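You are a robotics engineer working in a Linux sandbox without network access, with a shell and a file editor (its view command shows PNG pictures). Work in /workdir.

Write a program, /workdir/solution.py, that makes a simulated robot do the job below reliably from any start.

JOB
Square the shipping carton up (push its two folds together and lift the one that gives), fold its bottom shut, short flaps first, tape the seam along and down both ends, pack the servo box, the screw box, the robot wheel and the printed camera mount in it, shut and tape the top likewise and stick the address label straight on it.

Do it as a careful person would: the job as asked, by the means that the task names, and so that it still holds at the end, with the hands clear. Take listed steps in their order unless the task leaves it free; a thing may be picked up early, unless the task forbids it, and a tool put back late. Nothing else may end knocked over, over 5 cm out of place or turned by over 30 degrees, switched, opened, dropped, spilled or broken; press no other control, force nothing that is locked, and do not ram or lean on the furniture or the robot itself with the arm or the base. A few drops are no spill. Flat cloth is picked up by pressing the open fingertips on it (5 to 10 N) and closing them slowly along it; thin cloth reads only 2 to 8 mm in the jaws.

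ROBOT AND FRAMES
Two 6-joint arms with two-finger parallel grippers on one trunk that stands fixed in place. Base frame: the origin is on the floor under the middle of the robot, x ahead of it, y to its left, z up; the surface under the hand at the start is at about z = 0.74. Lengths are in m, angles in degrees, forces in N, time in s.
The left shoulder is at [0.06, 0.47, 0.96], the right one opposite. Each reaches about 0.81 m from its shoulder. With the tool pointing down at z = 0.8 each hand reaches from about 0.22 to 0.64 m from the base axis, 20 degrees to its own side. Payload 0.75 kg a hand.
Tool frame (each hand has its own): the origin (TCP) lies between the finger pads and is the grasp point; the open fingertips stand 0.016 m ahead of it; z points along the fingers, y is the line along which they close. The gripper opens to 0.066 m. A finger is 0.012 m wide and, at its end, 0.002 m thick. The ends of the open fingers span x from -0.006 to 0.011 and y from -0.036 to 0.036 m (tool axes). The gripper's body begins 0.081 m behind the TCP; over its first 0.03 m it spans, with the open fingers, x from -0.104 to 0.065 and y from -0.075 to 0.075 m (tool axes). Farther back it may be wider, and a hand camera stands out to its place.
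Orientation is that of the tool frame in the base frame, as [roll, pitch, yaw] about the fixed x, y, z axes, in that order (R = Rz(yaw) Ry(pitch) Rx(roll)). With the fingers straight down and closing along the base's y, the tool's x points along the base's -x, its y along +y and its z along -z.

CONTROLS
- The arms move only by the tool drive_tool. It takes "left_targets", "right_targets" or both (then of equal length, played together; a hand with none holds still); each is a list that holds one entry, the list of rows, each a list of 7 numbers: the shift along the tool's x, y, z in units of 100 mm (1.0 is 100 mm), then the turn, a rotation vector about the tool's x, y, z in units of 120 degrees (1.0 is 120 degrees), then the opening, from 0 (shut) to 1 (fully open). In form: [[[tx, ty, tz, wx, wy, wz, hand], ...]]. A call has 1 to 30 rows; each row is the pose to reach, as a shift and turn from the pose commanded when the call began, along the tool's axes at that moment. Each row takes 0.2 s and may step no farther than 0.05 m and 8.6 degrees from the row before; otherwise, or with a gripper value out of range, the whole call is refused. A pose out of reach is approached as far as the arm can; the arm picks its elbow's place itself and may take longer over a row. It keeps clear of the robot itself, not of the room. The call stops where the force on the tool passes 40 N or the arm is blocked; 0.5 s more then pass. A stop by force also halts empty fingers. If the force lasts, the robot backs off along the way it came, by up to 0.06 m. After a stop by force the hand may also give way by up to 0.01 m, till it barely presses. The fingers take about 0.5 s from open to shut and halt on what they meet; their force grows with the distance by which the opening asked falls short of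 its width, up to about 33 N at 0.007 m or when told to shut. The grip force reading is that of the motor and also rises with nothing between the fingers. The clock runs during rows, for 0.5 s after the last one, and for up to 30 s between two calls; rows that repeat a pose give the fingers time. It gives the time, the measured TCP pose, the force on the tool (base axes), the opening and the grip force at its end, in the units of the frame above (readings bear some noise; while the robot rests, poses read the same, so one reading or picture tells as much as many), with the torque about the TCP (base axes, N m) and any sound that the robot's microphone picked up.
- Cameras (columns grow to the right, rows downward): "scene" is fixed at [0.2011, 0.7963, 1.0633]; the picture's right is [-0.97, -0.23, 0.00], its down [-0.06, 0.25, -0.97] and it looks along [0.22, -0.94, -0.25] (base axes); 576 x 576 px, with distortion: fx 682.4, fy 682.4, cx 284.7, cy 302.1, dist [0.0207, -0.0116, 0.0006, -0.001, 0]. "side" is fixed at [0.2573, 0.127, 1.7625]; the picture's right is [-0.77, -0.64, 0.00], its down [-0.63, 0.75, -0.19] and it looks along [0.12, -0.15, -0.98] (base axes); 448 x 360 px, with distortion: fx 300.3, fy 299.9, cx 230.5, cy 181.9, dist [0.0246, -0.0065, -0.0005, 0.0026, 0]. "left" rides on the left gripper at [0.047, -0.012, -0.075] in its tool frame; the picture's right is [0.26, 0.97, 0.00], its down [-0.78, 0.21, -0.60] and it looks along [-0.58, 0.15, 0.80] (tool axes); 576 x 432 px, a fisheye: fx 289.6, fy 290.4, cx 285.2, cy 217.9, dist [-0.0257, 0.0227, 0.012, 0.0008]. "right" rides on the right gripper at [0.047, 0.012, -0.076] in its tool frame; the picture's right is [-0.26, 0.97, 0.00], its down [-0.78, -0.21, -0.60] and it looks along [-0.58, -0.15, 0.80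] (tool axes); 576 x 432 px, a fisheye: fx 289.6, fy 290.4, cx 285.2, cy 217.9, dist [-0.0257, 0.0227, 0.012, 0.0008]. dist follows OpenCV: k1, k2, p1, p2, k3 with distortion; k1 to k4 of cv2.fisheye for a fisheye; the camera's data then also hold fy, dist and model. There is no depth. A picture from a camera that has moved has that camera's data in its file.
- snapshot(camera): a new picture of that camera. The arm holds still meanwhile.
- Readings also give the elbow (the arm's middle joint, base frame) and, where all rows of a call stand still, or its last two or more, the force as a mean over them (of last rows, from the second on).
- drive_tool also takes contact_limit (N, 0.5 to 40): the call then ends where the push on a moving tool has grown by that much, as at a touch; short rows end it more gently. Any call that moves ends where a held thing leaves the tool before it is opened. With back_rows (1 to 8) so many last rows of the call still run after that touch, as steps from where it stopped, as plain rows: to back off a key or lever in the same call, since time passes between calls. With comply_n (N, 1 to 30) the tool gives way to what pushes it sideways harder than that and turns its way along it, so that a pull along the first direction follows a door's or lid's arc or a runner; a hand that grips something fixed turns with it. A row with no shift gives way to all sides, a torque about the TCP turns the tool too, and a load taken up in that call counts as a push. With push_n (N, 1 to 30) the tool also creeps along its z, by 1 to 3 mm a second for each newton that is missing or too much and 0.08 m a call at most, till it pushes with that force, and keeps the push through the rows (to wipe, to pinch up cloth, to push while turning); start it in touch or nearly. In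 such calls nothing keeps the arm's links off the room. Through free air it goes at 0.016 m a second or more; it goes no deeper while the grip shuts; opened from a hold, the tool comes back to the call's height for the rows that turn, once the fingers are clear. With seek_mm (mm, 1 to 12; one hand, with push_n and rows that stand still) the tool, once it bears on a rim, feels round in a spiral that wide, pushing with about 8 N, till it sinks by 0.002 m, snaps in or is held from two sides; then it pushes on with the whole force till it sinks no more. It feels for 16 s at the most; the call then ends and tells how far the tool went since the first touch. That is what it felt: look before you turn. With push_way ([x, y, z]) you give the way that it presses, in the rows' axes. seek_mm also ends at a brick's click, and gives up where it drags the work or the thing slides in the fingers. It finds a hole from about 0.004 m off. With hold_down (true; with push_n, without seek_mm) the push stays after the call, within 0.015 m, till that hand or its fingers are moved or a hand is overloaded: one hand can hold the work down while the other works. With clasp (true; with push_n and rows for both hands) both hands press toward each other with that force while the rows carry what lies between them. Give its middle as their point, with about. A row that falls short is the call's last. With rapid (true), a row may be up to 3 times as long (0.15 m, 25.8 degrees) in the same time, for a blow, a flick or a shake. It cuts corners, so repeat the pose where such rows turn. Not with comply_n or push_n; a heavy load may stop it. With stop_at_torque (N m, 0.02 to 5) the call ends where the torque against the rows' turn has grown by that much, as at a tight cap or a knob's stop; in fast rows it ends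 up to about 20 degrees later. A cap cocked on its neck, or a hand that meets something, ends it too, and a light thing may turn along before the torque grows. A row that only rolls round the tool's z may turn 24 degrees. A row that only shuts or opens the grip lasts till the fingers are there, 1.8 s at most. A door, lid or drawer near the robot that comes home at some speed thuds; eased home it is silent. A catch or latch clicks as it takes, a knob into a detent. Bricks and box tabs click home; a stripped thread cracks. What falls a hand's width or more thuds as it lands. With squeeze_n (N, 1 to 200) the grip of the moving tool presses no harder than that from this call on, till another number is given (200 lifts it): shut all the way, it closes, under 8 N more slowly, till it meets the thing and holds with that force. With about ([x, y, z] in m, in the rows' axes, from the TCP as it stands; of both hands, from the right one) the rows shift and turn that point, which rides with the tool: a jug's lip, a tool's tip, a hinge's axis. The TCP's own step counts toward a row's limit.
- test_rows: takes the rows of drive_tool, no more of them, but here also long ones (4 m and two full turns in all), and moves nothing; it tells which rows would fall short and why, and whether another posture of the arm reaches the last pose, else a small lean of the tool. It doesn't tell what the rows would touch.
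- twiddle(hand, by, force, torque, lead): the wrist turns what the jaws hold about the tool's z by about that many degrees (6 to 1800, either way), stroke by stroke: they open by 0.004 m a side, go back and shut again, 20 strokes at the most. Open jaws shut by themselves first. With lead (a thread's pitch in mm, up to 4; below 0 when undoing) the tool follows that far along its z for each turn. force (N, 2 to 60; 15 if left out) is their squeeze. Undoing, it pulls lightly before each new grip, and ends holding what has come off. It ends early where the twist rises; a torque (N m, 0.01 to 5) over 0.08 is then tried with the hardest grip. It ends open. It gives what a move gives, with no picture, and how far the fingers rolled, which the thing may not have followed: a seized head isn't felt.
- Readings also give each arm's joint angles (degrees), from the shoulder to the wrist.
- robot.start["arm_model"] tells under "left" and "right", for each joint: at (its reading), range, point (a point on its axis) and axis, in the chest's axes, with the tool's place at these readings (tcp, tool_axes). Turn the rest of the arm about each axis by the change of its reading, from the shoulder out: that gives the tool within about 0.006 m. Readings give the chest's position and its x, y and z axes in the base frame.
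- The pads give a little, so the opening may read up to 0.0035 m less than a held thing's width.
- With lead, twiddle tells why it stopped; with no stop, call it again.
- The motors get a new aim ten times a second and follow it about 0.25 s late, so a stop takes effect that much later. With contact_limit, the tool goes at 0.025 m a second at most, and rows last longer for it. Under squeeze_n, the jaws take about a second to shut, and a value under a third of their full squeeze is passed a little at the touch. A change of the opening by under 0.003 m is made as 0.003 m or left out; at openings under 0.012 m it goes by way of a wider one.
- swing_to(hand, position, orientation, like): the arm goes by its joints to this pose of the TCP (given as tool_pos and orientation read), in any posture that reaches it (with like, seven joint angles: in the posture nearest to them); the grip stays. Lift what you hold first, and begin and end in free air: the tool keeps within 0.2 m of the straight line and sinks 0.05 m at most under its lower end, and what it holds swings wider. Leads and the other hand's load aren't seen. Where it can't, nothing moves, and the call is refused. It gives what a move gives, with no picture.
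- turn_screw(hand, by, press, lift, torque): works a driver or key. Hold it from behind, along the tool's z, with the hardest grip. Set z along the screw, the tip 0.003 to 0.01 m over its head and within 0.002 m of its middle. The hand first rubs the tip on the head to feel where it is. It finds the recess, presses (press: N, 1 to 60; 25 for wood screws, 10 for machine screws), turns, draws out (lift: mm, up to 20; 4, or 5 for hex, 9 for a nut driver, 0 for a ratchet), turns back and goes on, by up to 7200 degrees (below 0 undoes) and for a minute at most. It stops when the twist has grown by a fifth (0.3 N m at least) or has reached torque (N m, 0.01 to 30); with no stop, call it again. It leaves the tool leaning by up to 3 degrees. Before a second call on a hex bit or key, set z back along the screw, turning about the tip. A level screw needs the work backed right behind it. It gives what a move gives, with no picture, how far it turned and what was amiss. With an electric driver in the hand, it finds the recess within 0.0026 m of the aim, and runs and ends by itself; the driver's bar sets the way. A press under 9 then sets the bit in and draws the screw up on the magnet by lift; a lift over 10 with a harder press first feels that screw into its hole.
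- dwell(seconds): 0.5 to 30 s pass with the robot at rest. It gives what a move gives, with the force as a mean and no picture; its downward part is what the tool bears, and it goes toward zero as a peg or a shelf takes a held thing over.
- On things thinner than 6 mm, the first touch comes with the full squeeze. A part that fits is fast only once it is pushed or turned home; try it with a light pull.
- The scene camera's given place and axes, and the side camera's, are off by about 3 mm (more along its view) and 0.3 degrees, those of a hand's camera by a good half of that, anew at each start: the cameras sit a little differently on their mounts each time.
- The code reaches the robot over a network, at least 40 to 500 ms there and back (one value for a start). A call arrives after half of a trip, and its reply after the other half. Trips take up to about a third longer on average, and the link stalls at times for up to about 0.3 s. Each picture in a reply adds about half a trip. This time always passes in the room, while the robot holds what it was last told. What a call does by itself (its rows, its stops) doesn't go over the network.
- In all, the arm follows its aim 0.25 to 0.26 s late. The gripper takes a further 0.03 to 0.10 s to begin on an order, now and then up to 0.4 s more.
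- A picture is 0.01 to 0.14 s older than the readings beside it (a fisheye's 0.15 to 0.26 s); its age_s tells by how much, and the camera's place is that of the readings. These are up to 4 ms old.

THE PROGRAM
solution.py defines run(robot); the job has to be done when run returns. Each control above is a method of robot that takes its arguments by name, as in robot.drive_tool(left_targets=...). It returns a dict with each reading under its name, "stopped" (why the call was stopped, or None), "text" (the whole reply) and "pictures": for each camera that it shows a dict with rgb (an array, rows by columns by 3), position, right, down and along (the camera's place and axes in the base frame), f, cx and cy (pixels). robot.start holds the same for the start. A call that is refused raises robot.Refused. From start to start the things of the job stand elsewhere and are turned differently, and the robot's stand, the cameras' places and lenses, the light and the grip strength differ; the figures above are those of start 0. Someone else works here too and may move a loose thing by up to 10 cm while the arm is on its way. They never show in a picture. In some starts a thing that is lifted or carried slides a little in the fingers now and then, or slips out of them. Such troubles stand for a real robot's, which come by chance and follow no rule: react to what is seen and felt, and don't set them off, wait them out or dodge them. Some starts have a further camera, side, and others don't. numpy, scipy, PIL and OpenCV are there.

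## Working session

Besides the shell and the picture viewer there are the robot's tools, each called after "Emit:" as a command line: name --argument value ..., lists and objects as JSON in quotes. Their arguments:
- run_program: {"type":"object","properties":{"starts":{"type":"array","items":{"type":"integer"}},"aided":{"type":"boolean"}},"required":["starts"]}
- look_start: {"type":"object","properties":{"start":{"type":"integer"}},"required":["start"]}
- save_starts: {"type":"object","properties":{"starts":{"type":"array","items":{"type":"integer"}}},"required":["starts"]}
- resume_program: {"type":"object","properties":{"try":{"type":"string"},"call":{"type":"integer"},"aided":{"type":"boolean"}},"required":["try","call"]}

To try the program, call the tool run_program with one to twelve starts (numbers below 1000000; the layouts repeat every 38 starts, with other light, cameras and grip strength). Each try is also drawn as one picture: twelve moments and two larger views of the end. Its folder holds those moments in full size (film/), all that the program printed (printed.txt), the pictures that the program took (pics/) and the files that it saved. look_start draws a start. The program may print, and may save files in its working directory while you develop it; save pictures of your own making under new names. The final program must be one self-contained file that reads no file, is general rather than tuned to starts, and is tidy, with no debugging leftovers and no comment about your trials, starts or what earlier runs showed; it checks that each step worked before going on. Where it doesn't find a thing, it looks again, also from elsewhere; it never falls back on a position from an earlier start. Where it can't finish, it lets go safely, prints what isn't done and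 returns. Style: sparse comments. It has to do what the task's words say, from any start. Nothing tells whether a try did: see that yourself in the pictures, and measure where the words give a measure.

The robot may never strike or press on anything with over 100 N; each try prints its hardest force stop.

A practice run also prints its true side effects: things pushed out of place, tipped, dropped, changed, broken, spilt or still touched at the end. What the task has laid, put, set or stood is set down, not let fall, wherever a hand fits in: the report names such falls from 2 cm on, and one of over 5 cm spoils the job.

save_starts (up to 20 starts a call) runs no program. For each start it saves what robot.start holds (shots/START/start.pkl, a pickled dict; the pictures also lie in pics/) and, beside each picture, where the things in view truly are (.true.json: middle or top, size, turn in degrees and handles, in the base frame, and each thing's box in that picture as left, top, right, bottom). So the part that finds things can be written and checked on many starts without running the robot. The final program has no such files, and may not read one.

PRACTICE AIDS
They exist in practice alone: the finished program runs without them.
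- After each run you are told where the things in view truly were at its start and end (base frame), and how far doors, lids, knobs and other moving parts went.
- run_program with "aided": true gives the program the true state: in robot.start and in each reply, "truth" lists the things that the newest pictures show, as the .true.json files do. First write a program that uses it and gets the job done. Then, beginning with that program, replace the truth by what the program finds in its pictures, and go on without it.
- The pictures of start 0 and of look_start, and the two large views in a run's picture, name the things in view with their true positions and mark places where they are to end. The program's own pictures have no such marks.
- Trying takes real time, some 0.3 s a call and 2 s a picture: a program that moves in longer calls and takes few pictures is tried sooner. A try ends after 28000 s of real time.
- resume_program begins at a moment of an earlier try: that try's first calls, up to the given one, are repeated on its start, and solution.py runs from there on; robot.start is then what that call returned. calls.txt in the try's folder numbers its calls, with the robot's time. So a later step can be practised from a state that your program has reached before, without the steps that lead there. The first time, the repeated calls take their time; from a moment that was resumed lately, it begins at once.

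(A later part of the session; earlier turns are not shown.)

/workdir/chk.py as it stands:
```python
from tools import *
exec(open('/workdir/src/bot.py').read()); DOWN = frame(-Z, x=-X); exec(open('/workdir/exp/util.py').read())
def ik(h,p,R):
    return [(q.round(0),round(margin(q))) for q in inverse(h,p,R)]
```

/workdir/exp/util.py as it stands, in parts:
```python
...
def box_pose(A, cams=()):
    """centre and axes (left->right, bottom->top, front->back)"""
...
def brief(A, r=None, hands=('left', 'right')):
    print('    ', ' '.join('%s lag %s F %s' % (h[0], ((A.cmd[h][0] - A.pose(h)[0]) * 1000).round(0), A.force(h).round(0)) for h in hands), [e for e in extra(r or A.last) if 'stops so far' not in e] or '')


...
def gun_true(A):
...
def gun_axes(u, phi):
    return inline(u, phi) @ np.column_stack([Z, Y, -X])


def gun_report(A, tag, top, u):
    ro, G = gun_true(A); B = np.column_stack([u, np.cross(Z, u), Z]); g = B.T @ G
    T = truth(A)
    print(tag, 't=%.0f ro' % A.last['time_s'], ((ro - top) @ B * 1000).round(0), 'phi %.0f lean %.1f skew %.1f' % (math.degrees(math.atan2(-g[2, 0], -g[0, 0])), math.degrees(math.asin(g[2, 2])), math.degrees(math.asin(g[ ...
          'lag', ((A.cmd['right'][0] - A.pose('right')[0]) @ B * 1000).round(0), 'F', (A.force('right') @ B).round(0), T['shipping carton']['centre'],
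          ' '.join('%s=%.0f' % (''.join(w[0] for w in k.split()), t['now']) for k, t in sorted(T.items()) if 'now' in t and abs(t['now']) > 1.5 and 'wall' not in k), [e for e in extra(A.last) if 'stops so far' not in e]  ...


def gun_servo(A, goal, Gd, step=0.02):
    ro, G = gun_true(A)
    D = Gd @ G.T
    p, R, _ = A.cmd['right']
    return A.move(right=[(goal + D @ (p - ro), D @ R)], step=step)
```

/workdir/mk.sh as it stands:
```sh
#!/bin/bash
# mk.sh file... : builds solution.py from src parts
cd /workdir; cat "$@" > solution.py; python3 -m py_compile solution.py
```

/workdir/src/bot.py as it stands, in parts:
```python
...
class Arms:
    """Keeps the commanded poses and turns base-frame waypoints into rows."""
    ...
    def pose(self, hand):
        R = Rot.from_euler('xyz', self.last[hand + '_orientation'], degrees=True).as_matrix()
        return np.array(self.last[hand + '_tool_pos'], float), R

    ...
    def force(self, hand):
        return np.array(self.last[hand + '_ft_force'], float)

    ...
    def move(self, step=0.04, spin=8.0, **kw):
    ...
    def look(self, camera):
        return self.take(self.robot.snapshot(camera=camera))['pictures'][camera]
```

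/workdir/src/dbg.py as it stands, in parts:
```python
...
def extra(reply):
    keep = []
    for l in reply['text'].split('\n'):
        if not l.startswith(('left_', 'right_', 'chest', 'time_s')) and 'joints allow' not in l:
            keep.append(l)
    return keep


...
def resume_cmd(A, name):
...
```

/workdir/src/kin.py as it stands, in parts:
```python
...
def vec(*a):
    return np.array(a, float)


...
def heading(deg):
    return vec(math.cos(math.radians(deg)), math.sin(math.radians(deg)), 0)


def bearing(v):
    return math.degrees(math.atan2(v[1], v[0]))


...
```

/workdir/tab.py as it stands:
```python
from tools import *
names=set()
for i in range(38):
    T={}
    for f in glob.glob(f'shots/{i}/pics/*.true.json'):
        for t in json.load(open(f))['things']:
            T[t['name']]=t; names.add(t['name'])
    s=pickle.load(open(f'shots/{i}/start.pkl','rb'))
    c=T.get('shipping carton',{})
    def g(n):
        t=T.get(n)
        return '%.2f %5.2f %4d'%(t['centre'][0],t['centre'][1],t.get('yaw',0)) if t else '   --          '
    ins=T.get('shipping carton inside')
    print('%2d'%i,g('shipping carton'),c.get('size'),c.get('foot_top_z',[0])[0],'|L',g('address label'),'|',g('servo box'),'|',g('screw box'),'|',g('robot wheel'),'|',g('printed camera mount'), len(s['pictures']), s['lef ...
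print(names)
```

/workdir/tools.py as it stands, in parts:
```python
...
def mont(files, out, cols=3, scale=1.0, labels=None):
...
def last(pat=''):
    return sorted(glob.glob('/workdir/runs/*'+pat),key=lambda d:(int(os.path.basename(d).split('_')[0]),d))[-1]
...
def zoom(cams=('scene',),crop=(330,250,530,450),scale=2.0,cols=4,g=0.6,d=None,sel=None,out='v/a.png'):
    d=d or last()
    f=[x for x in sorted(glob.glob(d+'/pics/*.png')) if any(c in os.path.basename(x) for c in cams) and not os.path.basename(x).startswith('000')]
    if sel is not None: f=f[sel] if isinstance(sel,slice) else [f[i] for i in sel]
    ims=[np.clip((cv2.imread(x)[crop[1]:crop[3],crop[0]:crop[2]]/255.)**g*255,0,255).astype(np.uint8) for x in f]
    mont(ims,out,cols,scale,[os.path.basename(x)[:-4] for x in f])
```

Emit:
resume_program --try "038_start1" --call 200 --aided true

```text
start 1: the program ran to its end; ended at 269 s after 21 calls; force stops 0; side effects: order back bottom is still touched; order front bottom is still touched; tape gun is still touched; picture: runs/040_start1/film.png
truly, at the start (base frame, m): shipping carton middle [0.392, -0.043, 0.742], turned -77.0 degrees; servo box middle [0.318, 0.176, 0.754], turned -115.0 degrees; shipping carton inside top [0.349, -0.053, 0.818], turned -77.0 degrees; screw box middle [0.414, 0.184, 0.756], turned -37.0 degrees; robot wheel middle [0.418, 0.288, 0.751], turned 68.0 degrees; printed camera mount middle [0.33, 0.297, 0.757], turned 37.0 degrees; address label middle [0.592, 0.253, 0.815], turned -87.0 degrees; shipping carton left bottom flap middle [0.303, -0.032, 0.748], turned to 0.0 degrees (shut 90.0, open 0.0); shipping carton front bottom flap middle [0.305, -0.062, 0.742], turned to 0.0 degrees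 (shut 90.0, open 0.0); shipping carton left wall middle [0.385, -0.013, 0.748], turned to 2.0 degrees (shut 90.0, open 0.0); shipping carton back bottom flap middle [0.339, -0.208, 0.751], turned to 0.0 degrees (shut 90.0, open 0.0); shipping carton back wall middle [0.425, -0.189, 0.751], turned to 178.0 degrees (shut 90.0, open 0.0); shipping carton right bottom flap middle [0.349, -0.237, 0.744], turned to -0.0 degrees (shut 90.0, open 0.0); shipping carton left top flap middle [0.468, 0.005, 0.748], turned to 0.0 degrees (shut 90.0, open 0.0); shipping carton front top flap middle [0.479, -0.023, 0.742], turned to 0.0 degrees (shut 90.0, open 0.0); shipping carton back top flap middle [0.512, -0.169, 0.751], turned to 0.0 degrees (shut 90.0, open 0.0)
truly, at the end (base frame, m): shipping carton middle [0.31, -0.159, 0.866], turned -86.0 degrees; servo box middle [0.318, 0.176, 0.754], turned -115.0 degrees; shipping carton inside top [0.386, -0.154, 0.911], turned -86.0 degrees; screw box middle [0.414, 0.184, 0.756], turned -37.0 degrees; robot wheel middle [0.418, 0.288, 0.751], turned 68.0 degrees; printed camera mount middle [0.33, 0.297, 0.757], turned 37.0 degrees; address label middle [0.592, 0.253, 0.815], turned -87.0 degrees; shipping carton left bottom flap middle [0.382, -0.086, 0.913], turned to 91.1 degrees (shut 90.0, open 0.0); shipping carton front bottom flap middle [0.348, -0.157, 0.917], turned to 90.3 degrees (shut 90.0, open 0.0); shipping carton back bottom flap middle [0.425, -0.151, 0.917], turned to 90.4 degrees (shut 90.0, open 0.0); shipping carton left wall middle [0.379, -0.048, 0.866], turned to 90.1 degrees (shut 90.0, open 0.0); shipping carton right bottom flap middle [0.391, -0.223, 0.913], turned to 90.5 degrees (shut 90.0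, open 0.0); shipping carton back wall middle [0.463, -0.149, 0.866], turned to 89.9 degrees (shut 90.0, open 0.0); red tape gun middle [0.398, -0.363, 1.027], turned 94.0 degrees; shipping carton right wall middle [0.394, -0.261, 0.866], turned to 90.1 degrees (shut 90.0, open 0.0); shipping carton left top flap middle [0.379, -0.048, 0.782], turned to 0.0 degrees (shut 90.0, open 0.0)
truly, parts that move: shipping carton left bottom flap turns from 90 (shut) to 0 (open) degrees: 0 at the start, 0 to 91.1 on the way, 91.1 at the end; shipping carton front bottom flap turns from 90 (shut) to 0 (open) degrees: 0 at the start, 0 to 90.3 on the way, 90.3 at the end; shipping carton left wall turns from 90 (shut) to 0 (open) degrees: 2 at the start, 2 to 90.1 on the way, 90.1 at the end; shipping carton back bottom flap turns from 90 (shut) to 0 (open) degrees: 0 at the start, 0 to 90.4 on the way, 90.4 at the end; shipping carton back wall turns from 90 (shut) to 0 (open) degrees: 178 at the start, 89.9 to 178 on the way, 89.9 at the end; shipping carton right bottom flap turns from 90 (shut) to 0 (open) degrees: -0 at the start, -0 to 90.5 on the way, 90.5 at the end; shipping carton left top flap turns from 90 (shut) to 0 (open) degrees: 0 at the start, 0 to 0 on the way, 0 at the end; shipping carton front top flap turns from 90 (shut) to 0 (open) degrees: 0 at the start, 0 to 0 on the way, 0 at the end
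     l lag [-6.  2. -7.] F [ 2. -3. 11.] r lag [1. 1. 8.] F [-6.  2. -2.] ['heard: rip']
by -3 0 -3 t=250 ro [121.   0.  -4.] phi 13 lean -0.0 skew -0.0 lag [-4.  1.  6.] F [ 4.  1. -0.] [0.31, -0.159, 0.866] bbf=90 fbf=90 lbf=91 rbf=90 
by -3 0 -3 t=250 ro [123.   2. -10.] phi 14 lean -0.0 skew 0.4 lag [-6.  0.  6.] F [ 5.  0. -0.] [0.31, -0.159, 0.866] bbf=90 fbf=90 lbf=91 rbf=90 
by -3 0 -3 t=251 ro [123.   3. -18.] phi 15 lean -0.0 skew 0.7 lag [-7.  1.  6.] F [ 4.  1. -1.] [0.31, -0.159, 0.866] bbf=90 fbf=90 lbf=91 rbf=90 
by 0 0 -10 t=252 ro [122.   3. -25.] phi 14 lean -0.0 skew 0.7 lag [-7.  0.  5.] F [ 4.  0. -0.] [0.31, -0.159, 0.866] bbf=90 fbf=90 lbf=91 rbf=90 
by 0 0 -10 t=253 ro [122.   2. -38.] phi 15 lean 0.0 skew 0.7 lag [-7.  1.  5.] F [ 3.  0. -1.] [0.31, -0.159, 0.866] bbf=90 fbf=90 lbf=91 rbf=90 
by 0 0 -10 t=254 ro [123.   1. -49.] phi 16 lean 0.0 skew 0.7 lag [-6.  2.  5.] F [ 4.  1. -1.] [0.31, -0.159, 0.866] bbf=90 fbf=90 lbf=91 rbf=90 
by 0 0 -10 t=255 ro [122.  -1. -57.] phi 15 lean -0.0 skew 0.4 lag [-6.  2.  5.] F [ 4.  2. -1.] [0.31, -0.159, 0.866] bbf=90 fbf=90 lbf=91 rbf=90 ['heard: rip']
by 0 0 -10 t=256 ro [123.  -1. -68.] phi 16 lean -0.0 skew 0.4 lag [-6.  1.  5.] F [ 4.  0. -0.] [0.31, -0.159, 0.866] bbf=90 fbf=90 lbf=91 rbf=90 
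by 0 0 -10 t=256 ro [123.  -0. -78.] phi 16 lean -0.0 skew 0.7 lag [-6.  2.  5.] F [4. 2. 0.] [0.31, -0.159, 0.866] bbf=90 fbf=90 lbf=91 rbf=90 
by 0 0 -10 t=257 ro [123.  -0. -88.] phi 16 lean -0.0 skew 0.7 lag [-6.  2.  5.] F [ 3. -1.  0.] [0.31, -0.159, 0.866] bbf=90 fbf=90 lbf=91 rbf=90 
to 140 -60 12 t=259 ro [132.  -5. -63.] phi 12 lean -0.0 skew -1.2 lag [2. 3. 8.] F [-5. -7. -1.] [0.31, -0.159, 0.866] bbf=90 fbf=90 lbf=91 rbf=90 
to 140 -60 40 t=262 ro [141.   4. -67.] phi 40 lean -0.0 skew 0.2 lag [-3.  0. 16.] F [ 1.  2. -8.] [0.31, -0.159, 0.866] bbf=90 fbf=90 lbf=91 rbf=90 
to 135 -60 55 t=265 ro [137.   3. -63.] phi 57 lean 0.0 skew 0.2 lag [-3. -1. 16.] F [ 1.  3. -7.] [0.31, -0.159, 0.866] bbf=90 fbf=90 lbf=91 rbf=90 
to 130 -60 58 t=266 ro [129.   2. -61.] phi 57 lean 0.0 skew 0.2 lag [-4. -1. 17.] F [ 1.  2. -8.] [0.31, -0.159, 0.866] bbf=90 fbf=90 lbf=91 rbf=90 
to 124 -60 58 t=266 ro [127.   3. -58.] phi 58 lean 0.0 skew 1.1 lag [-8. -2. 15.] F [ 4.  6. -5.] [0.31, -0.159, 0.866] bbf=90 fbf=90 lbf=91 rbf=90 
to 170 -40 54 t=269 ro [169.  -3. -36.] phi 55 lean 0.0 skew 0.3 lag [-3.  1. 11.] F [-3. -8. -8.] [0.31, -0.159, 0.866] bbf=90 fbf=90 lbf=91 rbf=90
```

```bash
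cd /workdir; python -c "
from chk import *
zoom(crop=(270,230,530,450),scale=2.4,cols=3)
"
```

```text
(no output)
```

View /workdir/v/a.png

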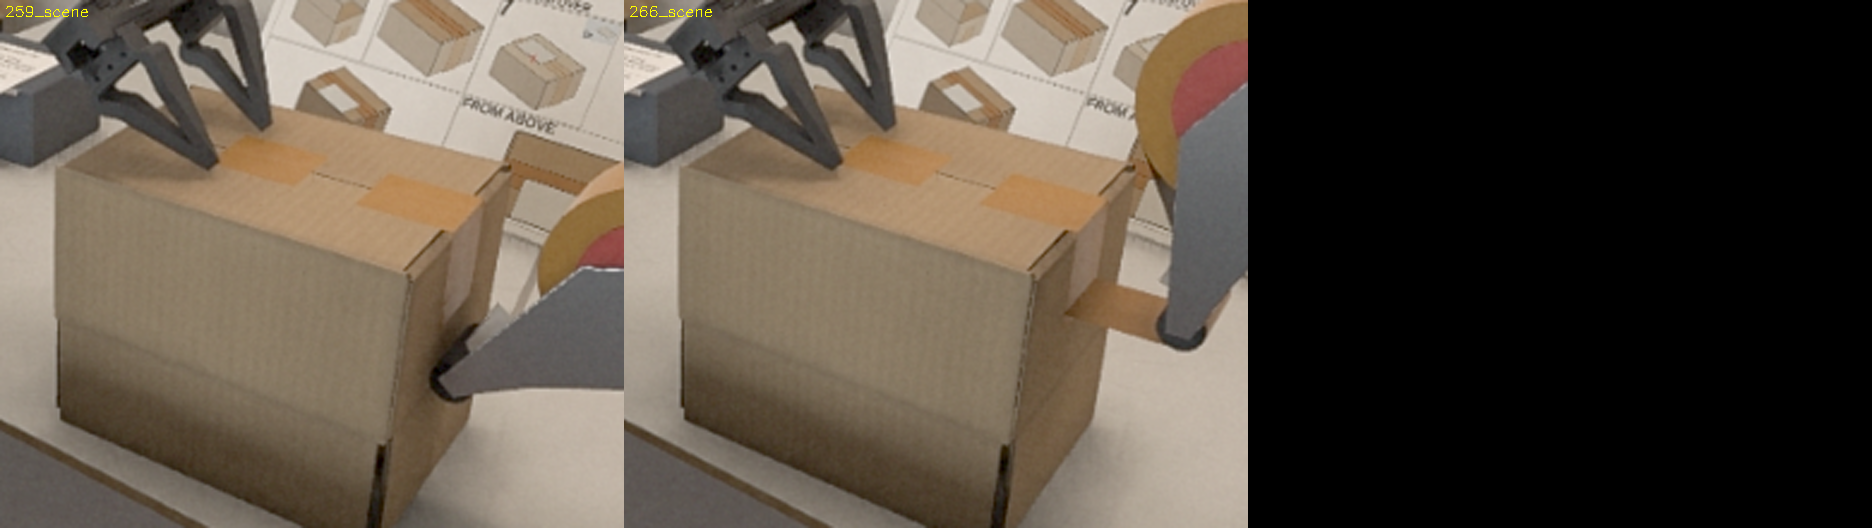

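```bash
cd /workdir
cat > exp/e19.py <<'EOF'


def run(robot):
    A = Arms(robot)
    resume_cmd(A, '038_start1')
    c, R = box_pose(A, ['side']); u = heading(bearing(R[:, 0])); w = np.cross(Z, u); top = vec(c[0], c[1], 0.919)
    def to(s, hh, phi, off=0, step=0.01):
        gun_servo(A, top + s * u + hh * Z + off * w, gun_axes(u, phi), step); gun_report(A, 'to %d %d %d' % (s * 1000, hh * 1000, phi), top, u)
    def by(ds, dw, dz):
        A.move(right=[(A.cmd['right'][0] + ds * u + dw * w + dz * Z,)], step=0.01); gun_report(A, 'by %d %d %d' % (ds * 1000, dw * 1000, dz * 1000), top, u)
    p = A.cmd['left'][0]
    A.move(left=[(p + 0.035 * Z,), (p + 0.035 * Z + 0.06 * u,), (p + 0.06 * u - 0.015 * Z,)], step=0.02); brief(A)
    to(0.126, -0.025, 28)
    to(0.123, -0.025, 28)
    for k in range(5):
        by(-0.004, 0, 0.002)
    by(0, 0, -0.01)
    by(0.02, 0, 0)
    to(0.126, -0.045, 5)
    to(0.123, -0.045, 5)
    for k in range(5):
        by(-0.003, 0, 0)
    A.look('scene')
    by(0.02, 0, 0)
    to(0.14, -0.06, 40)
    to(0.135, -0.06, 58)
    for k in range(6):
        by(-0.004, 0, 0)
    to(0.17, -0.04, 54)
    A.look('scene'); A.look('side')
EOF
./mk.sh src/kin.py src/bot.py src/cam.py src/dbg.py exp/util.py exp/e19.py
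```

```text
(no output)
```

Emit:
resume_program --try "038_start1" --call 200 --aided true

```text
start 1: the program ran to its end; ended at 281 s after 31 calls; force stops 0; side effects: order back bottom is still touched; order front bottom is still touched; tape gun is still touched; picture: runs/041_start1/film.png
truly, at the start (base frame, m): shipping carton middle [0.392, -0.043, 0.742], turned -77.0 degrees; servo box middle [0.318, 0.176, 0.754], turned -115.0 degrees; shipping carton inside top [0.349, -0.053, 0.818], turned -77.0 degrees; screw box middle [0.414, 0.184, 0.756], turned -37.0 degrees; robot wheel middle [0.418, 0.288, 0.751], turned 68.0 degrees; printed camera mount middle [0.33, 0.297, 0.757], turned 37.0 degrees; address label middle [0.592, 0.253, 0.815], turned -87.0 degrees; shipping carton left bottom flap middle [0.303, -0.032, 0.748], turned to 0.0 degrees (shut 90.0, open 0.0); shipping carton front bottom flap middle [0.305, -0.062, 0.742], turned to 0.0 degrees (shut 90.0, open 0.0); shipping carton left wall middle [0.385, -0.013, 0.748], turned to 2.0 degrees (shut 90.0, open 0.0); shipping carton back bottom flap middle [0.339, -0.208, 0.751], turned to 0.0 degrees (shut 90.0, open 0.0); shipping carton back wall middle [0.425, -0.189, 0.751], turned to 178.0 degrees (shut 90.0, open 0.0); shipping carton right bottom flap middle [0.349, -0.237, 0.744], turned to -0.0 degrees (shut 90.0, open 0.0); shipping carton left top flap middle [0.468, 0.005, 0.748], turned to 0.0 degrees (shut 90.0, open 0.0); shipping carton front top flap middle [0.479, -0.023, 0.742], turned to 0.0 degrees (shut 90.0, open 0.0); shipping carton back top flap middle [0.512, -0.169, 0.751], turned to 0.0 degrees (shut 90.0, open 0.0)
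truly, at the end (base frame, m): shipping carton middle [0.309, -0.159, 0.866], turned -86.0 degrees; servo box middle [0.318, 0.176, 0.754], turned -115.0 degrees; shipping carton inside top [0.386, -0.154, 0.911], turned -86.0 degrees; screw box middle [0.414, 0.184, 0.756], turned -37.0 degrees; robot wheel middle [0.418, 0.288, 0.751], turned 68.0 degrees; printed camera mount middle [0.33, 0.297, 0.757], turned 37.0 degrees; address label middle [0.592, 0.253, 0.815], turned -87.0 degrees; shipping carton back bottom flap middle [0.425, -0.151, 0.917], turned to 90.4 degrees (shut 90.0, open 0.0); shipping carton front bottom flap middle [0.347, -0.156, 0.917], turned to 90.3 degrees (shut 90.0, open 0.0); shipping carton left bottom flap middle [0.381, -0.085, 0.913], turned to 91.1 degrees (shut 90.0, open 0.0); shipping carton right bottom flap middle [0.391, -0.222, 0.913], turned to 90.5 degrees (shut 90.0, open 0.0); shipping carton back wall middle [0.463, -0.148, 0.866], turned to 90.0 degrees (shut 90.0, open 0.0); shipping carton left wall middle [0.379, -0.047, 0.866], turned to 90.0 degrees (shut 90.0, open 0.0); red tape gun middle [0.394, -0.35, 1.029], turned 96.0 degrees; shipping carton right wall middle [0.393, -0.26, 0.866], turned to 90.0 degrees (shut 90.0, open 0.0); shipping carton left top flap middle [0.379, -0.047, 0.782], turned to 0.0 degrees (shut 90.0, open 0.0)
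truly, parts that move: shipping carton left bottom flap turns from 90 (shut) to 0 (open) degrees: 0 at the start, 0 to 91.1 on the way, 91.1 at the end; shipping carton front bottom flap turns from 90 (shut) to 0 (open) degrees: 0 at the start, 0 to 90.3 on the way, 90.3 at the end; shipping carton left wall turns from 90 (shut) to 0 (open) degrees: 2 at the start, 2 to 90.1 on the way, 90 at the end; shipping carton back bottom flap turns from 90 (shut) to 0 (open) degrees: 0 at the start, 0 to 90.4 on the way, 90.4 at the end; shipping carton back wall turns from 90 (shut) to 0 (open) degrees: 178 at the start, 89.9 to 178 on the way, 90 at the end; shipping carton right bottom flap turns from 90 (shut) to 0 (open) degrees: -0 at the start, -0 to 90.5 on the way, 90.5 at the end; shipping carton left top flap turns from 90 (shut) to 0 (open) degrees: 0 at the start, 0 to 0 on the way, 0 at the end; shipping carton front top flap turns from 90 (shut) to 0 (open) degrees: 0 at the start, 0 to 0 on the way, 0 at the end
5 lean -0.0 skew -0.4 lag [3. 2. 7.] F [-5. -5. -1.] [0.309, -0.16, 0.866] bbf=90 fbf=90 lbf=91 rbf=90 
to 123 -45 5 t=262 ro [126.  -0. -42.] phi 4 lean -0.0 skew -0.0 lag [-1.  2.  8.] F [ 1. -1. -2.] [0.309, -0.16, 0.866] bbf=90 fbf=90 lbf=91 rbf=90 
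by -3 0 0 t=263 ro [123.  -2. -44.] phi 4 lean -0.0 skew -0.4 lag [-1.  1.  9.] F [ 3.  3. -3.] [0.309, -0.16, 0.866] bbf=90 fbf=90 lbf=91 rbf=90 
by -3 0 0 t=264 ro [122.   0. -45.] phi 4 lean -0.0 skew -0.0 lag [-3.  2. 11.] F [ 5.  3. -6.] [0.309, -0.16, 0.866] bbf=90 fbf=90 lbf=91 rbf=90 ['heard: rip']
by -3 0 0 t=265 ro [122.   1. -47.] phi 4 lean -0.0 skew 0.7 lag [-5.  3. 12.] F [ 8.  3. -7.] [0.309, -0.16, 0.866] bbf=90 fbf=90 lbf=91 rbf=90 
by -3 0 0 t=266 ro [122.   2. -48.] phi 4 lean -0.0 skew 1.1 lag [-8.  4. 14.] F [12.  6. -9.] [0.309, -0.16, 0.866] bbf=90 fbf=90 lbf=91 rbf=90 
by -3 0 0 t=267 ro [122.   2. -49.] phi 4 lean -0.0 skew 1.1 lag [-11.   4.  14.] F [ 13.   5. -10.] [0.309, -0.159, 0.866] bbf=90 fbf=90 lbf=91 rbf=90 
by 20 0 0 t=268 ro [128.   1. -42.] phi 4 lean -0.0 skew -0.0 lag [2. 0. 7.] F [-6. -5.  1.] [0.309, -0.159, 0.866] bbf=90 fbf=90 lbf=91 rbf=90 
to 140 -60 40 t=271 ro [140.  -0. -66.] phi 40 lean -0.0 skew -0.5 lag [-1.  0. 15.] F [ 1.  2. -8.] [0.309, -0.159, 0.866] bbf=90 fbf=90 lbf=91 rbf=90 
to 135 -60 58 t=274 ro [136.   5. -65.] phi 59 lean -0.0 skew 0.8 lag [-2. -1. 17.] F [ 0.  2. -8.] [0.309, -0.159, 0.866] bbf=90 fbf=90 lbf=91 rbf=90 
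by -4 0 0 t=275 ro [135.   5. -64.] phi 60 lean 0.1 skew 1.0 lag [-3. -2. 16.] F [ 2.  5. -7.] [0.309, -0.159, 0.866] bbf=90 fbf=90 lbf=91 rbf=90 
by -4 0 0 t=276 ro [133.   6. -64.] phi 60 lean 0.1 skew 1.0 lag [-5. -1. 16.] F [ 2.  4. -5.] [0.309, -0.159, 0.866] bbf=90 fbf=90 lbf=91 rbf=90 
by -4 0 0 t=276 ro [134.   7. -64.] phi 60 lean -0.0 skew 1.7 lag [-8. -2. 15.] F [ 4.  4. -4.] [0.309, -0.159, 0.866] bbf=90 fbf=90 lbf=91 rbf=90 
by -4 0 0 t=277 ro [134.   8. -64.] phi 60 lean -0.0 skew 1.7 lag [-11.  -3.  15.] F [ 5.  4. -1.] [0.309, -0.159, 0.866] bbf=90 fbf=90 lbf=91 rbf=90 
by -4 0 0 t=278 ro [134.   8. -64.] phi 61 lean 0.1 skew 0.8 lag [-14.  -3.  14.] F [ 7.  5. -0.] [0.309, -0.159, 0.866] bbf=90 fbf=90 lbf=91 rbf=90 
by -4 0 0 t=279 ro [135.   8. -64.] phi 61 lean 0.1 skew 0.8 lag [-16.  -3.  13.] F [9. 5. 0.] [0.309, -0.159, 0.866] bbf=90 fbf=90 lbf=91 rbf=90 
to 170 -40 54 t=281 ro [153.  -6. -34.] phi 54 lean -0.0 skew -0.4 lag [-0.  1. 10.] F [-3. -7. -6.] [0.309, -0.159, 0.866] bbf=90 fbf=90 lbf=91 rbf=90
```

```bash
cd /workdir; head -8 $(ls -d runs/* | tail -1)/printed.txt | sed 's/bbf.*rbf=9.//'; python -c "
from chk import *
zoom(crop=(270,230,530,450),scale=2,cols=3)
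"
```

```text
     l lag [ -6.   4. -17.] F [ 4. -5. 16.] r lag [1. 1. 8.] F [-6.  2. -2.] ['heard: rip']
to 126 -25 28 t=251 ro [124.   2. -28.] phi 27 lean -0.0 skew -0.0 lag [-2.  0. 14.] F [ 5.  7. -6.] [0.309, -0.16, 0.866]  
to 123 -25 28 t=252 ro [123.   1. -28.] phi 28 lean 0.0 skew -0.1 lag [-3. -1. 16.] F [ 4.  6. -7.] [0.309, -0.16, 0.866]  
by -4 0 2 t=252 ro [122.  -0. -26.] phi 28 lean 0.0 skew -0.1 lag [-4. -1. 16.] F [ 5.  5. -7.] [0.309, -0.16, 0.866]  
by -4 0 2 t=253 ro [122.  -0. -26.] phi 29 lean -0.0 skew -0.1 lag [-7. -1. 16.] F [ 7.  7. -6.] [0.309, -0.16, 0.866]  
by -4 0 2 t=254 ro [123.  -0. -29.] phi 31 lean -0.0 skew -0.4 lag [-8. -1. 16.] F [ 8.  9. -6.] [0.309, -0.16, 0.866]  
by -4 0 2 t=255 ro [121.   1. -31.] phi 32 lean -0.0 skew 0.2 lag [-8. -1. 16.] F [ 8.  8. -5.] [0.309, -0.16, 0.866]  
by -4 0 2 t=256 ro [122.   1. -35.] phi 34 lean 0.0 skew 0.2 lag [-8. -1. 16.] F [ 7.  8. -5.] [0.309, -0.16, 0.866]  
```

View /workdir/v/a.png

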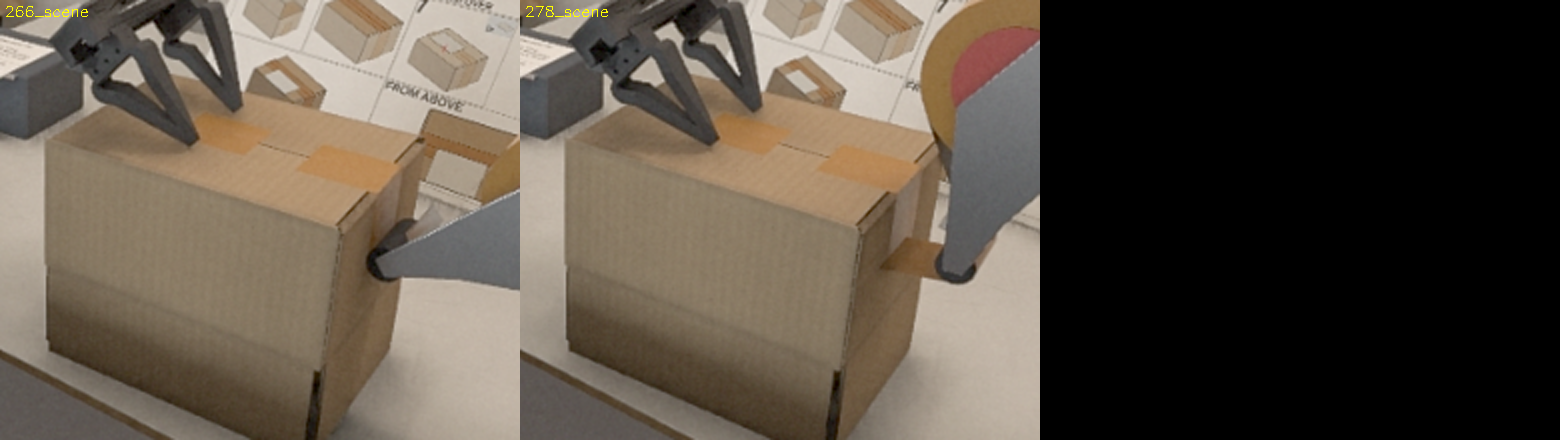

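```bash
cd /workdir
grep -n "27[01]\." runs/041_start1/calls.txt; python -c "
from chk import *
a=cv2.imread('runs/041_start1/pics/266_scene.png')[330:420,440:560]
b=cv2.imread('runs/041_start1/pics/278_scene.png')[300:420,430:550]
c=cv2.imread('runs/036_start1/pics/262_scene.png')[300:420,450:570]
d=cv2.imread('runs/037_start1/pics/286_scene.png')[290:410,440:560]
ims=[np.clip((i/255.)**0.6*255,0,255).astype(np.uint8) for i in (a,b,c,d)]
mont(ims,'v/a.png',4,4)
"
```

```text
221:221 271.4 s drive_tool
```

View /workdir/v/a.png

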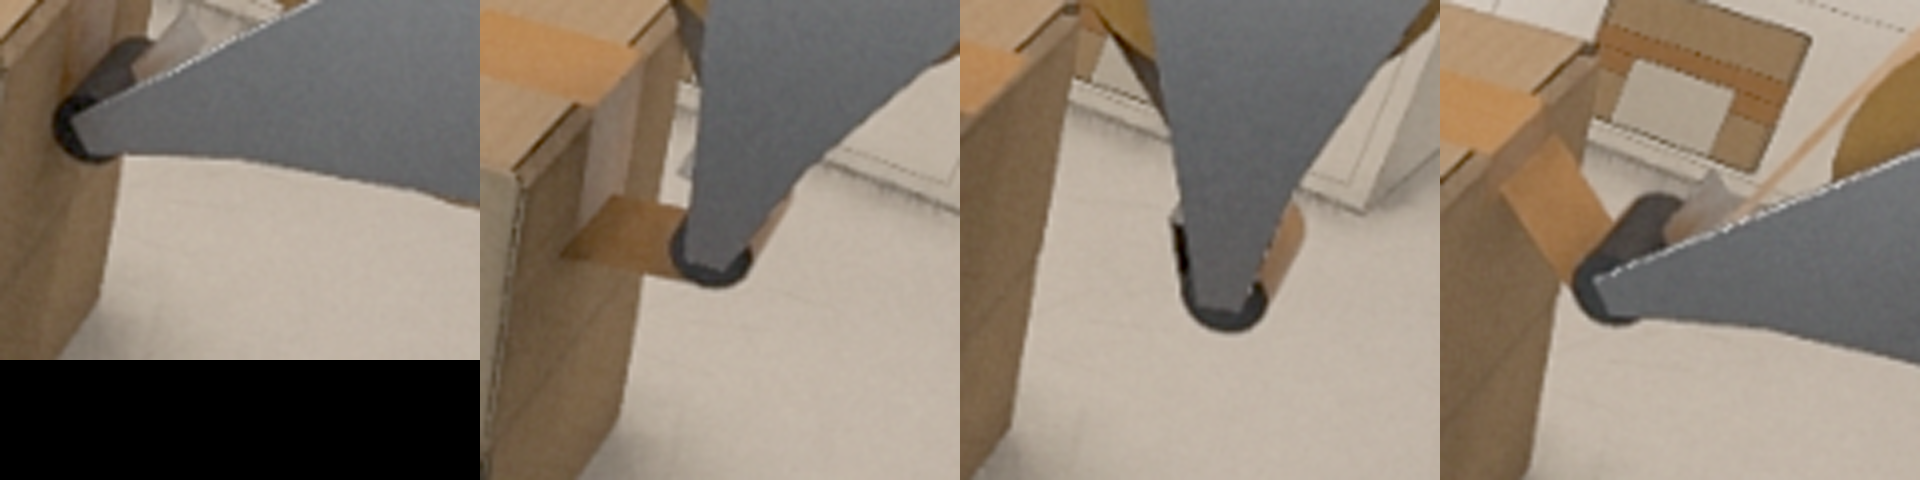

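```bash
cd /workdir; cat > exp/e19.py <<'EOF'


def run(robot):
    A = Arms(robot)
    resume_cmd(A, '041_start1')
    c, R = box_pose(A, ['side']); u = heading(bearing(R[:, 0])); w = np.cross(Z, u); top = vec(c[0], c[1], 0.919)
    def rep(tag):
        ro, G = gun_true(A); B = np.column_stack([u, w, Z]); g = B.T @ G
        print(tag, ((ro - top) @ B * 1000).round(0), 'phi %.0f' % math.degrees(math.atan2(-g[2, 0], -g[0, 0])), 'lag %.0f F %.0f' % ((A.cmd['right'][0] - A.pose('right')[0]) @ u * 1000, A.force('right') @ u), [e for e in extra(A.last) if 'stops so far' not in e] or '')
        return 'snap' in A.last['text']
    def to(s, hh, phi, off=0, step=0.01):
        gun_servo(A, top + s * u + hh * Z + off * w, gun_axes(u, phi), step); return rep('to')
    def by(ds, dw, dz):
        A.move(right=[(A.cmd['right'][0] + ds * u + dw * w + dz * Z,)], step=0.01); return rep('by')
    for hh, phi in ((-0.04, 44), (-0.04, 52), (-0.04, 62), (-0.08, 44), (-0.08, 50)):
        to(0.14, hh, phi); to(0.132, hh, phi)
        if any(by(-0.007, 0, 0.002) for k in range(4)):
            break
        by(0.02, 0, 0)
    to(0.17, -0.04, 54)
    A.look('scene')
EOF
./mk.sh src/kin.py src/bot.py src/cam.py src/dbg.py exp/util.py exp/e19.py
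```

```text
(no output)
```

Emit:
resume_program --try "041_start1" --call 221 --aided true

```text
start 1: the program ran to its end; ended at 285 s after 15 calls; force stops 0; side effects: order back bottom is still touched; order front bottom is still touched; tape gun is still touched; picture: runs/042_start1/film.png
truly, at the start (base frame, m): shipping carton middle [0.392, -0.043, 0.742], turned -77.0 degrees; servo box middle [0.318, 0.176, 0.754], turned -115.0 degrees; shipping carton inside top [0.349, -0.053, 0.818], turned -77.0 degrees; screw box middle [0.414, 0.184, 0.756], turned -37.0 degrees; robot wheel middle [0.418, 0.288, 0.751], turned 68.0 degrees; printed camera mount middle [0.33, 0.297, 0.757], turned 37.0 degrees; address label middle [0.592, 0.253, 0.815], turned -87.0 degrees; shipping carton left bottom flap middle [0.303, -0.032, 0.748], turned to 0.0 degrees (shut 90.0, open 0.0); shipping carton front bottom flap middle [0.305, -0.062, 0.742], turned to 0.0 degrees (shut 90.0, open 0.0); shipping carton left wall middle [0.385, -0.013, 0.748], turned to 2.0 degrees (shut 90.0, open 0.0); shipping carton back bottom flap middle [0.339, -0.208, 0.751], turned to 0.0 degrees (shut 90.0, open 0.0); shipping carton back wall middle [0.425, -0.189, 0.751], turned to 178.0 degrees (shut 90.0, open 0.0); shipping carton right bottom flap middle [0.349, -0.237, 0.744], turned to -0.0 degrees (shut 90.0, open 0.0); shipping carton left top flap middle [0.468, 0.005, 0.748], turned to 0.0 degrees (shut 90.0, open 0.0); shipping carton front top flap middle [0.479, -0.023, 0.742], turned to 0.0 degrees (shut 90.0, open 0.0); shipping carton back top flap middle [0.512, -0.169, 0.751], turned to 0.0 degrees (shut 90.0, open 0.0)
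truly, at the end (base frame, m): shipping carton middle [0.309, -0.159, 0.866], turned -86.0 degrees; servo box middle [0.318, 0.176, 0.754], turned -115.0 degrees; shipping carton inside top [0.386, -0.154, 0.911], turned -86.0 degrees; screw box middle [0.414, 0.184, 0.756], turned -37.0 degrees; robot wheel middle [0.418, 0.288, 0.751], turned 68.0 degrees; printed camera mount middle [0.33, 0.297, 0.757], turned 37.0 degrees; address label middle [0.592, 0.253, 0.815], turned -87.0 degrees; shipping carton back bottom flap middle [0.425, -0.151, 0.917], turned to 90.4 degrees (shut 90.0, open 0.0); shipping carton front bottom flap middle [0.348, -0.156, 0.917], turned to 90.3 degrees (shut 90.0, open 0.0); shipping carton left bottom flap middle [0.382, -0.085, 0.913], turned to 91.1 degrees (shut 90.0, open 0.0); shipping carton right bottom flap middle [0.391, -0.222, 0.913], turned to 90.5 degrees (shut 90.0, open 0.0); shipping carton back wall middle [0.463, -0.148, 0.866], turned to 90.0 degrees (shut 90.0, open 0.0); shipping carton left wall middle [0.379, -0.047, 0.866], turned to 90.0 degrees (shut 90.0, open 0.0); red tape gun middle [0.397, -0.355, 1.031], turned 93.0 degrees; shipping carton right wall middle [0.393, -0.26, 0.866], turned to 90.0 degrees (shut 90.0, open 0.0); shipping carton left top flap middle [0.379, -0.047, 0.782], turned to 0.0 degrees (shut 90.0, open 0.0)
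truly, parts that move: shipping carton left bottom flap turns from 90 (shut) to 0 (open) degrees: 0 at the start, 0 to 91.1 on the way, 91.1 at the end; shipping carton front bottom flap turns from 90 (shut) to 0 (open) degrees: 0 at the start, 0 to 90.3 on the way, 90.3 at the end; shipping carton left wall turns from 90 (shut) to 0 (open) degrees: 2 at the start, 2 to 90.1 on the way, 90 at the end; shipping carton back bottom flap turns from 90 (shut) to 0 (open) degrees: 0 at the start, 0 to 90.4 on the way, 90.4 at the end; shipping carton back wall turns from 90 (shut) to 0 (open) degrees: 178 at the start, 89.9 to 178 on the way, 90 at the end; shipping carton right bottom flap turns from 90 (shut) to 0 (open) degrees: -0 at the start, -0 to 90.5 on the way, 90.5 at the end; shipping carton left top flap turns from 90 (shut) to 0 (open) degrees: 0 at the start, 0 to 0 on the way, 0 at the end; shipping carton front top flap turns from 90 (shut) to 0 (open) degrees: 0 at the start, 0 to 0 on the way, 0 at the end
to [140.   2. -50.] phi 45 lag -3 F 0 
to [138.   2. -42.] phi 45 lag -3 F 5 
by [132.  -0. -39.] phi 45 lag -5 F 6 
by [125.   2. -37.] phi 45 lag -5 F 6 
by [121.   2. -36.] phi 45 lag -8 F 6 
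by [123.   6. -37.] phi 46 lag -13 F 8 ['heard: rip']
by [127.  -0. -29.] phi 45 lag -1 F -3 
to [137.  -0. -41.] phi 51 lag -3 F 1 
to [135.   3. -41.] phi 52 lag -4 F 3 
by [130.   3. -41.] phi 53 lag -4 F 3 
by [125.   3. -40.] phi 53 lag -5 F 3 
by [126.   5. -40.] phi 54 lag -10 F 6 ['heard: snap']
to [157.  -2. -31.] phi 53 lag -1 F -3
```

```bash
cd /workdir
python -c "
from tools import *
mont(['shots/%d/pics/000_right.png'%k for k in range(0,38,2)]+['shots/1001/pics/000_right.png'],'v/a.png',5,0.66,labels=list(range(0,38,2))+[1001])
mont(['shots/%d/pics/000_scene.png'%k for k in range(0,38,2)]+['shots/1001/pics/000_scene.png'],'v/b.png',5,0.66,labels=list(range(0,38,2))+[1001])
"; python tab.py | head -50; python -c "import mujoco" ; python -c "import torch"; python -c "import sklearn"; python -c "import numba"; which gcc g++
```

```text
 0 0.43 -0.12 -117 [0.21, 0.101, 0.004] 0.74 |L 0.56  0.12  -64 | 0.29  0.13  -13 | 0.41  0.29  156 | 0.39  0.15   16 | 0.40  0.06   89 4 [0.3255, 0.1376]
 1 0.39 -0.04  -77 [0.21, 0.101, 0.004] 0.74 |L 0.59  0.25  -87 | 0.32  0.18 -115 | 0.41  0.18  -37 | 0.42  0.29   68 | 0.33  0.30   37 4 [0.3862, 0.2984]
 2 0.47 -0.22 -112 [0.21, 0.101, 0.004] 0.74 |L 0.53  0.04  -96 | 0.32  0.04 -155 | 0.33  0.22  131 | 0.42  0.04  156 | 0.42  0.13  142 4 [0.347, 0.0552]
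 3    --           None 0 |L 0.50  0.29  -86 | 0.30  0.06 -160 | 0.32  0.29  -98 | 0.37  0.18  -68 | 0.44  0.08   93 4 [0.2636, 0.1189]
 4 0.43  0.00  -92 [0.21, 0.101, 0.004] 0.74 |L 0.56  0.26 -121 | 0.34  0.17    2 | 0.38  0.35   37 | 0.44  0.26  -33 | 0.29  0.36 -155 4 [0.4447, 0.3613]
 5 0.35 -0.10  -63 [0.21, 0.101, 0.004] 0.74 |L 0.51  0.22 -106 | 0.30  0.08  -64 | 0.35  0.17   28 | 0.35  0.27  -15 | 0.50  0.01  105 4 [0.3674, 0.198]
 6 0.46 -0.09  -97 [0.21, 0.101, 0.004] 0.74 |L 0.62  0.15  -77 | 0.33  0.13  110 | 0.42  0.09 -174 | 0.50  0.19   94 | 0.44  0.31   21 4 [0.3272, 0.1327]
 7 0.40 -0.15  -68 [0.21, 0.101, 0.004] 0.74 |L 0.56  0.13  -65 | 0.30  0.04  161 | 0.40  0.14  -20 | 0.41  0.03   21 | 0.56  0.01  -36 4 [0.3375, 0.1033]
 8 0.52 -0.25 -123 [0.21, 0.101, 0.004] 0.74 |L 0.59  0.03  -85 | 0.33 -0.12 -140 | 0.42  0.07 -179 | 0.44 -0.04 -170 | 0.47  0.16 -177 4 [0.345, 0.071]
 9 0.41 -0.14 -111 [0.21, 0.101, 0.004] 0.74 |L 0.56  0.13 -106 | 0.33  0.26 -133 | 0.31  0.12   95 | 0.44  0.05 -105 | 0.45  0.18  -19 4 [0.3144, 0.1616]
10 0.41 -0.23  -90 [0.21, 0.101, 0.004] 0.74 |L 0.54  0.00  -90 | 0.32  0.17   62 | 0.42  0.06  -65 | 0.29  0.07  -43 | 0.49  0.11 -165 4 [0.2829, 0.0537]
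11 0.40 -0.09  -68 [0.21, 0.101, 0.004] 0.74 |L 0.58  0.10  -98 | 0.33  0.10  -75 | 0.51  0.15   91 | 0.50  0.28  -98 | 0.43  0.20 -119 4 [0.3669, 0.1995]
12 0.42 -0.16  -90 [0.21, 0.101, 0.004] 0.74 |L 0.57  0.05  -91 | 0.35  0.07  174 | 0.35 -0.01  -94 | 0.47  0.08  -90 | 0.56  0.15   26 4 [0.3333, 0.1164]
13    --           None 0 |L 0.59  0.05  -90 | 0.34  0.16  112 | 0.36 -0.12 -132 | 0.49  0.04  176 | 0.49  0.20   42 4 [0.3373, 0.1029]
14 0.38 -0.06 -115 [0.21, 0.101, 0.004] 0.74 |L 0.50  0.21  -90 | 0.30  0.13   -3 | 0.38  0.19   91 | 0.34  0.30  148 | 0.42  0.35   35 4 [0.3204, 0.2685]
15 0.41 -0.12  -66 [0.21, 0.101, 0.004] 0.74 |L 0.58  0.15 -109 | 0.34  0.09  -45 | 0.43  0.18   -2 | 0.46  0.08 -142 | 0.55  0.28   28 4 [0.3297, 0.1268]
16 0.39 -0.17 -108 [0.21, 0.101, 0.004] 0.74 |L 0.56  0.12  -79 | 0.35  0.04  -29 | 0.28  0.28  -75 | 0.52 -0.03   78 | 0.39  0.21 -172 4 [0.3309, 0.1216]
17 0.40 -0.25  -68 [0.21, 0.101, 0.004] 0.74 |L 0.62  0.03 -106 | 0.46  0.08 -160 | 0.34  0.14    8 | 0.36  0.03  130 | 0.45  0.17   88 4 [0.3459, 0.0662]
18 0.44 -0.20 -106 [0.21, 0.101, 0.004] 0.74 |L 0.45  0.04  -94 | 0.29 -0.02 -115 | 0.32  0.24  -59 | 0.45  0.19  167 | 0.28  0.16  -17 4 [0.3316, 0.12]
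19 0.38 -0.15  -71 [0.21, 0.101, 0.004] 0.74 |L 0.58  0.08  -73 | 0.35  0.28  -16 | 0.46  0.26   38 | 0.39  0.10 -160 | 0.30  0.06  -16 4 [0.2676, 0.1089]
20 0.42 -0.19  -77 [0.21, 0.101, 0.004] 0.74 |L 0.60  0.02  -78 | 0.46 -0.00   11 | 0.35  0.07   76 | 0.43  0.20   63 | 0.32  0.17   75 4 [0.2847, 0.0408]
21 0.46 -0.20  -91 [0.21, 0.101, 0.004] 0.74 |L 0.54  0.05  -90 | 0.36 -0.00  -91 | 0.40  0.21  101 | 0.38  0.10  -41 | 0.33  0.19  163 4 [0.336, 0.107]
22 0.47 -0.17  -90 [0.21, 0.101, 0.004] 0.74 |L 0.59  0.05  -90 | 0.33 -0.02 -132 | 0.32  0.12  117 | 0.45  0.20  171 | 0.51  0.01 -125 4 [0.3355, 0.1075]
23 0.41 -0.06  -85 [0.21, 0.101, 0.004] 0.74 |L 0.60  0.20 -120 | 0.31  0.12  -74 | 0.32  0.37  169 | 0.47  0.16 -154 | 0.41  0.32 -152 4 [0.3131, 0.1645]
24    --           None 0 |L 0.45 -0.03  -76 | 0.33 -0.04   38 | 0.33  0.07  -88 | 0.44  0.12  111 | 0.37  0.19 -122 4 [0.2849, 0.0431]
25 0.42 -0.05  -69 [0.21, 0.101, 0.004] 0.74 |L 0.63  0.16 -100 | 0.37  0.15  -55 | 0.34  0.32   20 | 0.47  0.19  117 | 0.52  0.28  -62 4 [0.3109, 0.1685]
26    --           None 0 |L 0.64  0.10  -90 | 0.53  0.05  -53 | 0.55  0.25 -133 | 0.41  0.25  141 | 0.45  0.04  105 4 [0.3325, 0.1193]
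27 0.40 -0.15 -106 [0.21, 0.101, 0.004] 0.74 |L 0.56  0.07  -73 | 0.31  0.08 -131 | 0.30  0.18  -77 | 0.45  0.09  -56 | 0.39  0.18  148 4 [0.2792, 0.0752]
28 0.49 -0.22  -81 [0.21, 0.101, 0.004] 0.74 |L 0.56  0.07  -63 | 0.35  0.21  108 | 0.47  0.23 -164 | 0.51 -0.06 -104 | 0.41 -0.01  -66 4 [0.342, 0.0835]
29    --           None 0 |L 0.59  0.09 -108 | 0.34  0.00  -65 | 0.34  0.17  -71 | 0.47  0.05  -75 | 0.53  0.23   23 4 [0.3376, 0.1019]
30 0.41 -0.23  -90 [0.21, 0.101, 0.004] 0.74 |L 0.54  0.00  -90 | 0.30  0.08 -162 | 0.34  0.17 -160 | 0.48  0.14 -137 | 0.40  0.02 -103 4 [0.3388, 0.0976]
31 0.45 -0.12  -67 [0.21, 0.101, 0.004] 0.74 |L 0.57  0.13 -102 | 0.33  0.11   75 | 0.40  0.20  163 | 0.45  0.08  174 | 0.51  0.26   42 4 [0.3774, 0.1779]
32 0.35 -0.19  -81 [0.21, 0.101, 0.004] 0.74 |L 0.51  0.11 -107 | 0.38  0.27  132 | 0.40  0.17 -105 | 0.33 -0.02 -102 | 0.30  0.17 -136 4 [0.3365, 0.1058]
33 0.41 -0.17 -105 [0.21, 0.101, 0.004] 0.74 |L 0.56  0.16 -129 | 0.30  0.01   66 | 0.27  0.10  -92 | 0.43  0.03  -73 | 0.34  0.20  101 4 [0.3425, 0.0823]
34 0.45 -0.08  -82 [0.21, 0.101, 0.004] 0.74 |L 0.55  0.14 -110 | 0.52  0.27   38 | 0.32  0.12  132 | 0.45  0.12  175 | 0.41  0.20  147 4 [0.3239, 0.1396]
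35 0.38 -0.15 -100 [0.21, 0.101, 0.004] 0.74 |L 0.59  0.08  -71 | 0.29  0.07   -8 | 0.28  0.29  -15 | 0.40  0.07  -34 | 0.44  0.24  135 4 [0.3262, 0.1348]
36 0.41 -0.23  -90 [0.21, 0.101, 0.004] 0.74 |L 0.54  0.00  -90 | 0.43  0.16  158 | 0.29  0.16 -179 | 0.58 -0.14  -29 | 0.39 -0.05 -104 4 [0.2875, 0.0192]
37 0.36 -0.12   -5 [0.21, 0.101, 0.004] 0.74 |L 0.55  0.12  -73 | 0.38  0.26  -72 | 0.45  0.08 -142 | 0.32  0.14  136 | 0.49  0.27  -96 4 [0.321, 0.1473]
{'leaflet', 'address label', 'shipping carton left bottom flap', 'shipping carton right wall', 'shipping carton right bottom flap', 'shipping carton front top flap', 'printed camera mount', 'servo box', 'shipping carton inside', 'shipping carton back bottom flap', 'robot wheel', 'shipping carton front bottom flap', 'shipping carton left wall', 'screw box', 'shipping carton', 'shipping carton left top flap', 'shipping carton back top flap', 'red tape gun', 'label feeder', 'shipping carton back wall'}Traceback (most recent call last):
  File "<string>", line 1, in <module>
    import torch
ModuleNotFoundError: No module named 'torch'
Traceback (most recent call last):
  File "<string>", line 1, in <module>
    import sklearn
ModuleNotFoundError: No module named 'sklearn'
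Traceback (most recent call last):
  File "<string>", line 1, in <module>
    import numba
ModuleNotFoundError: No module named 'numba'
which: no gcc in (/usr/local/sbin:/usr/local/bin:/usr/sbin:/usr/bin:/sbin:/bin)
which: no g++ in (/usr/local/sbin:/usr/local/bin:/usr/sbin:/usr/bin:/sbin:/bin)
```

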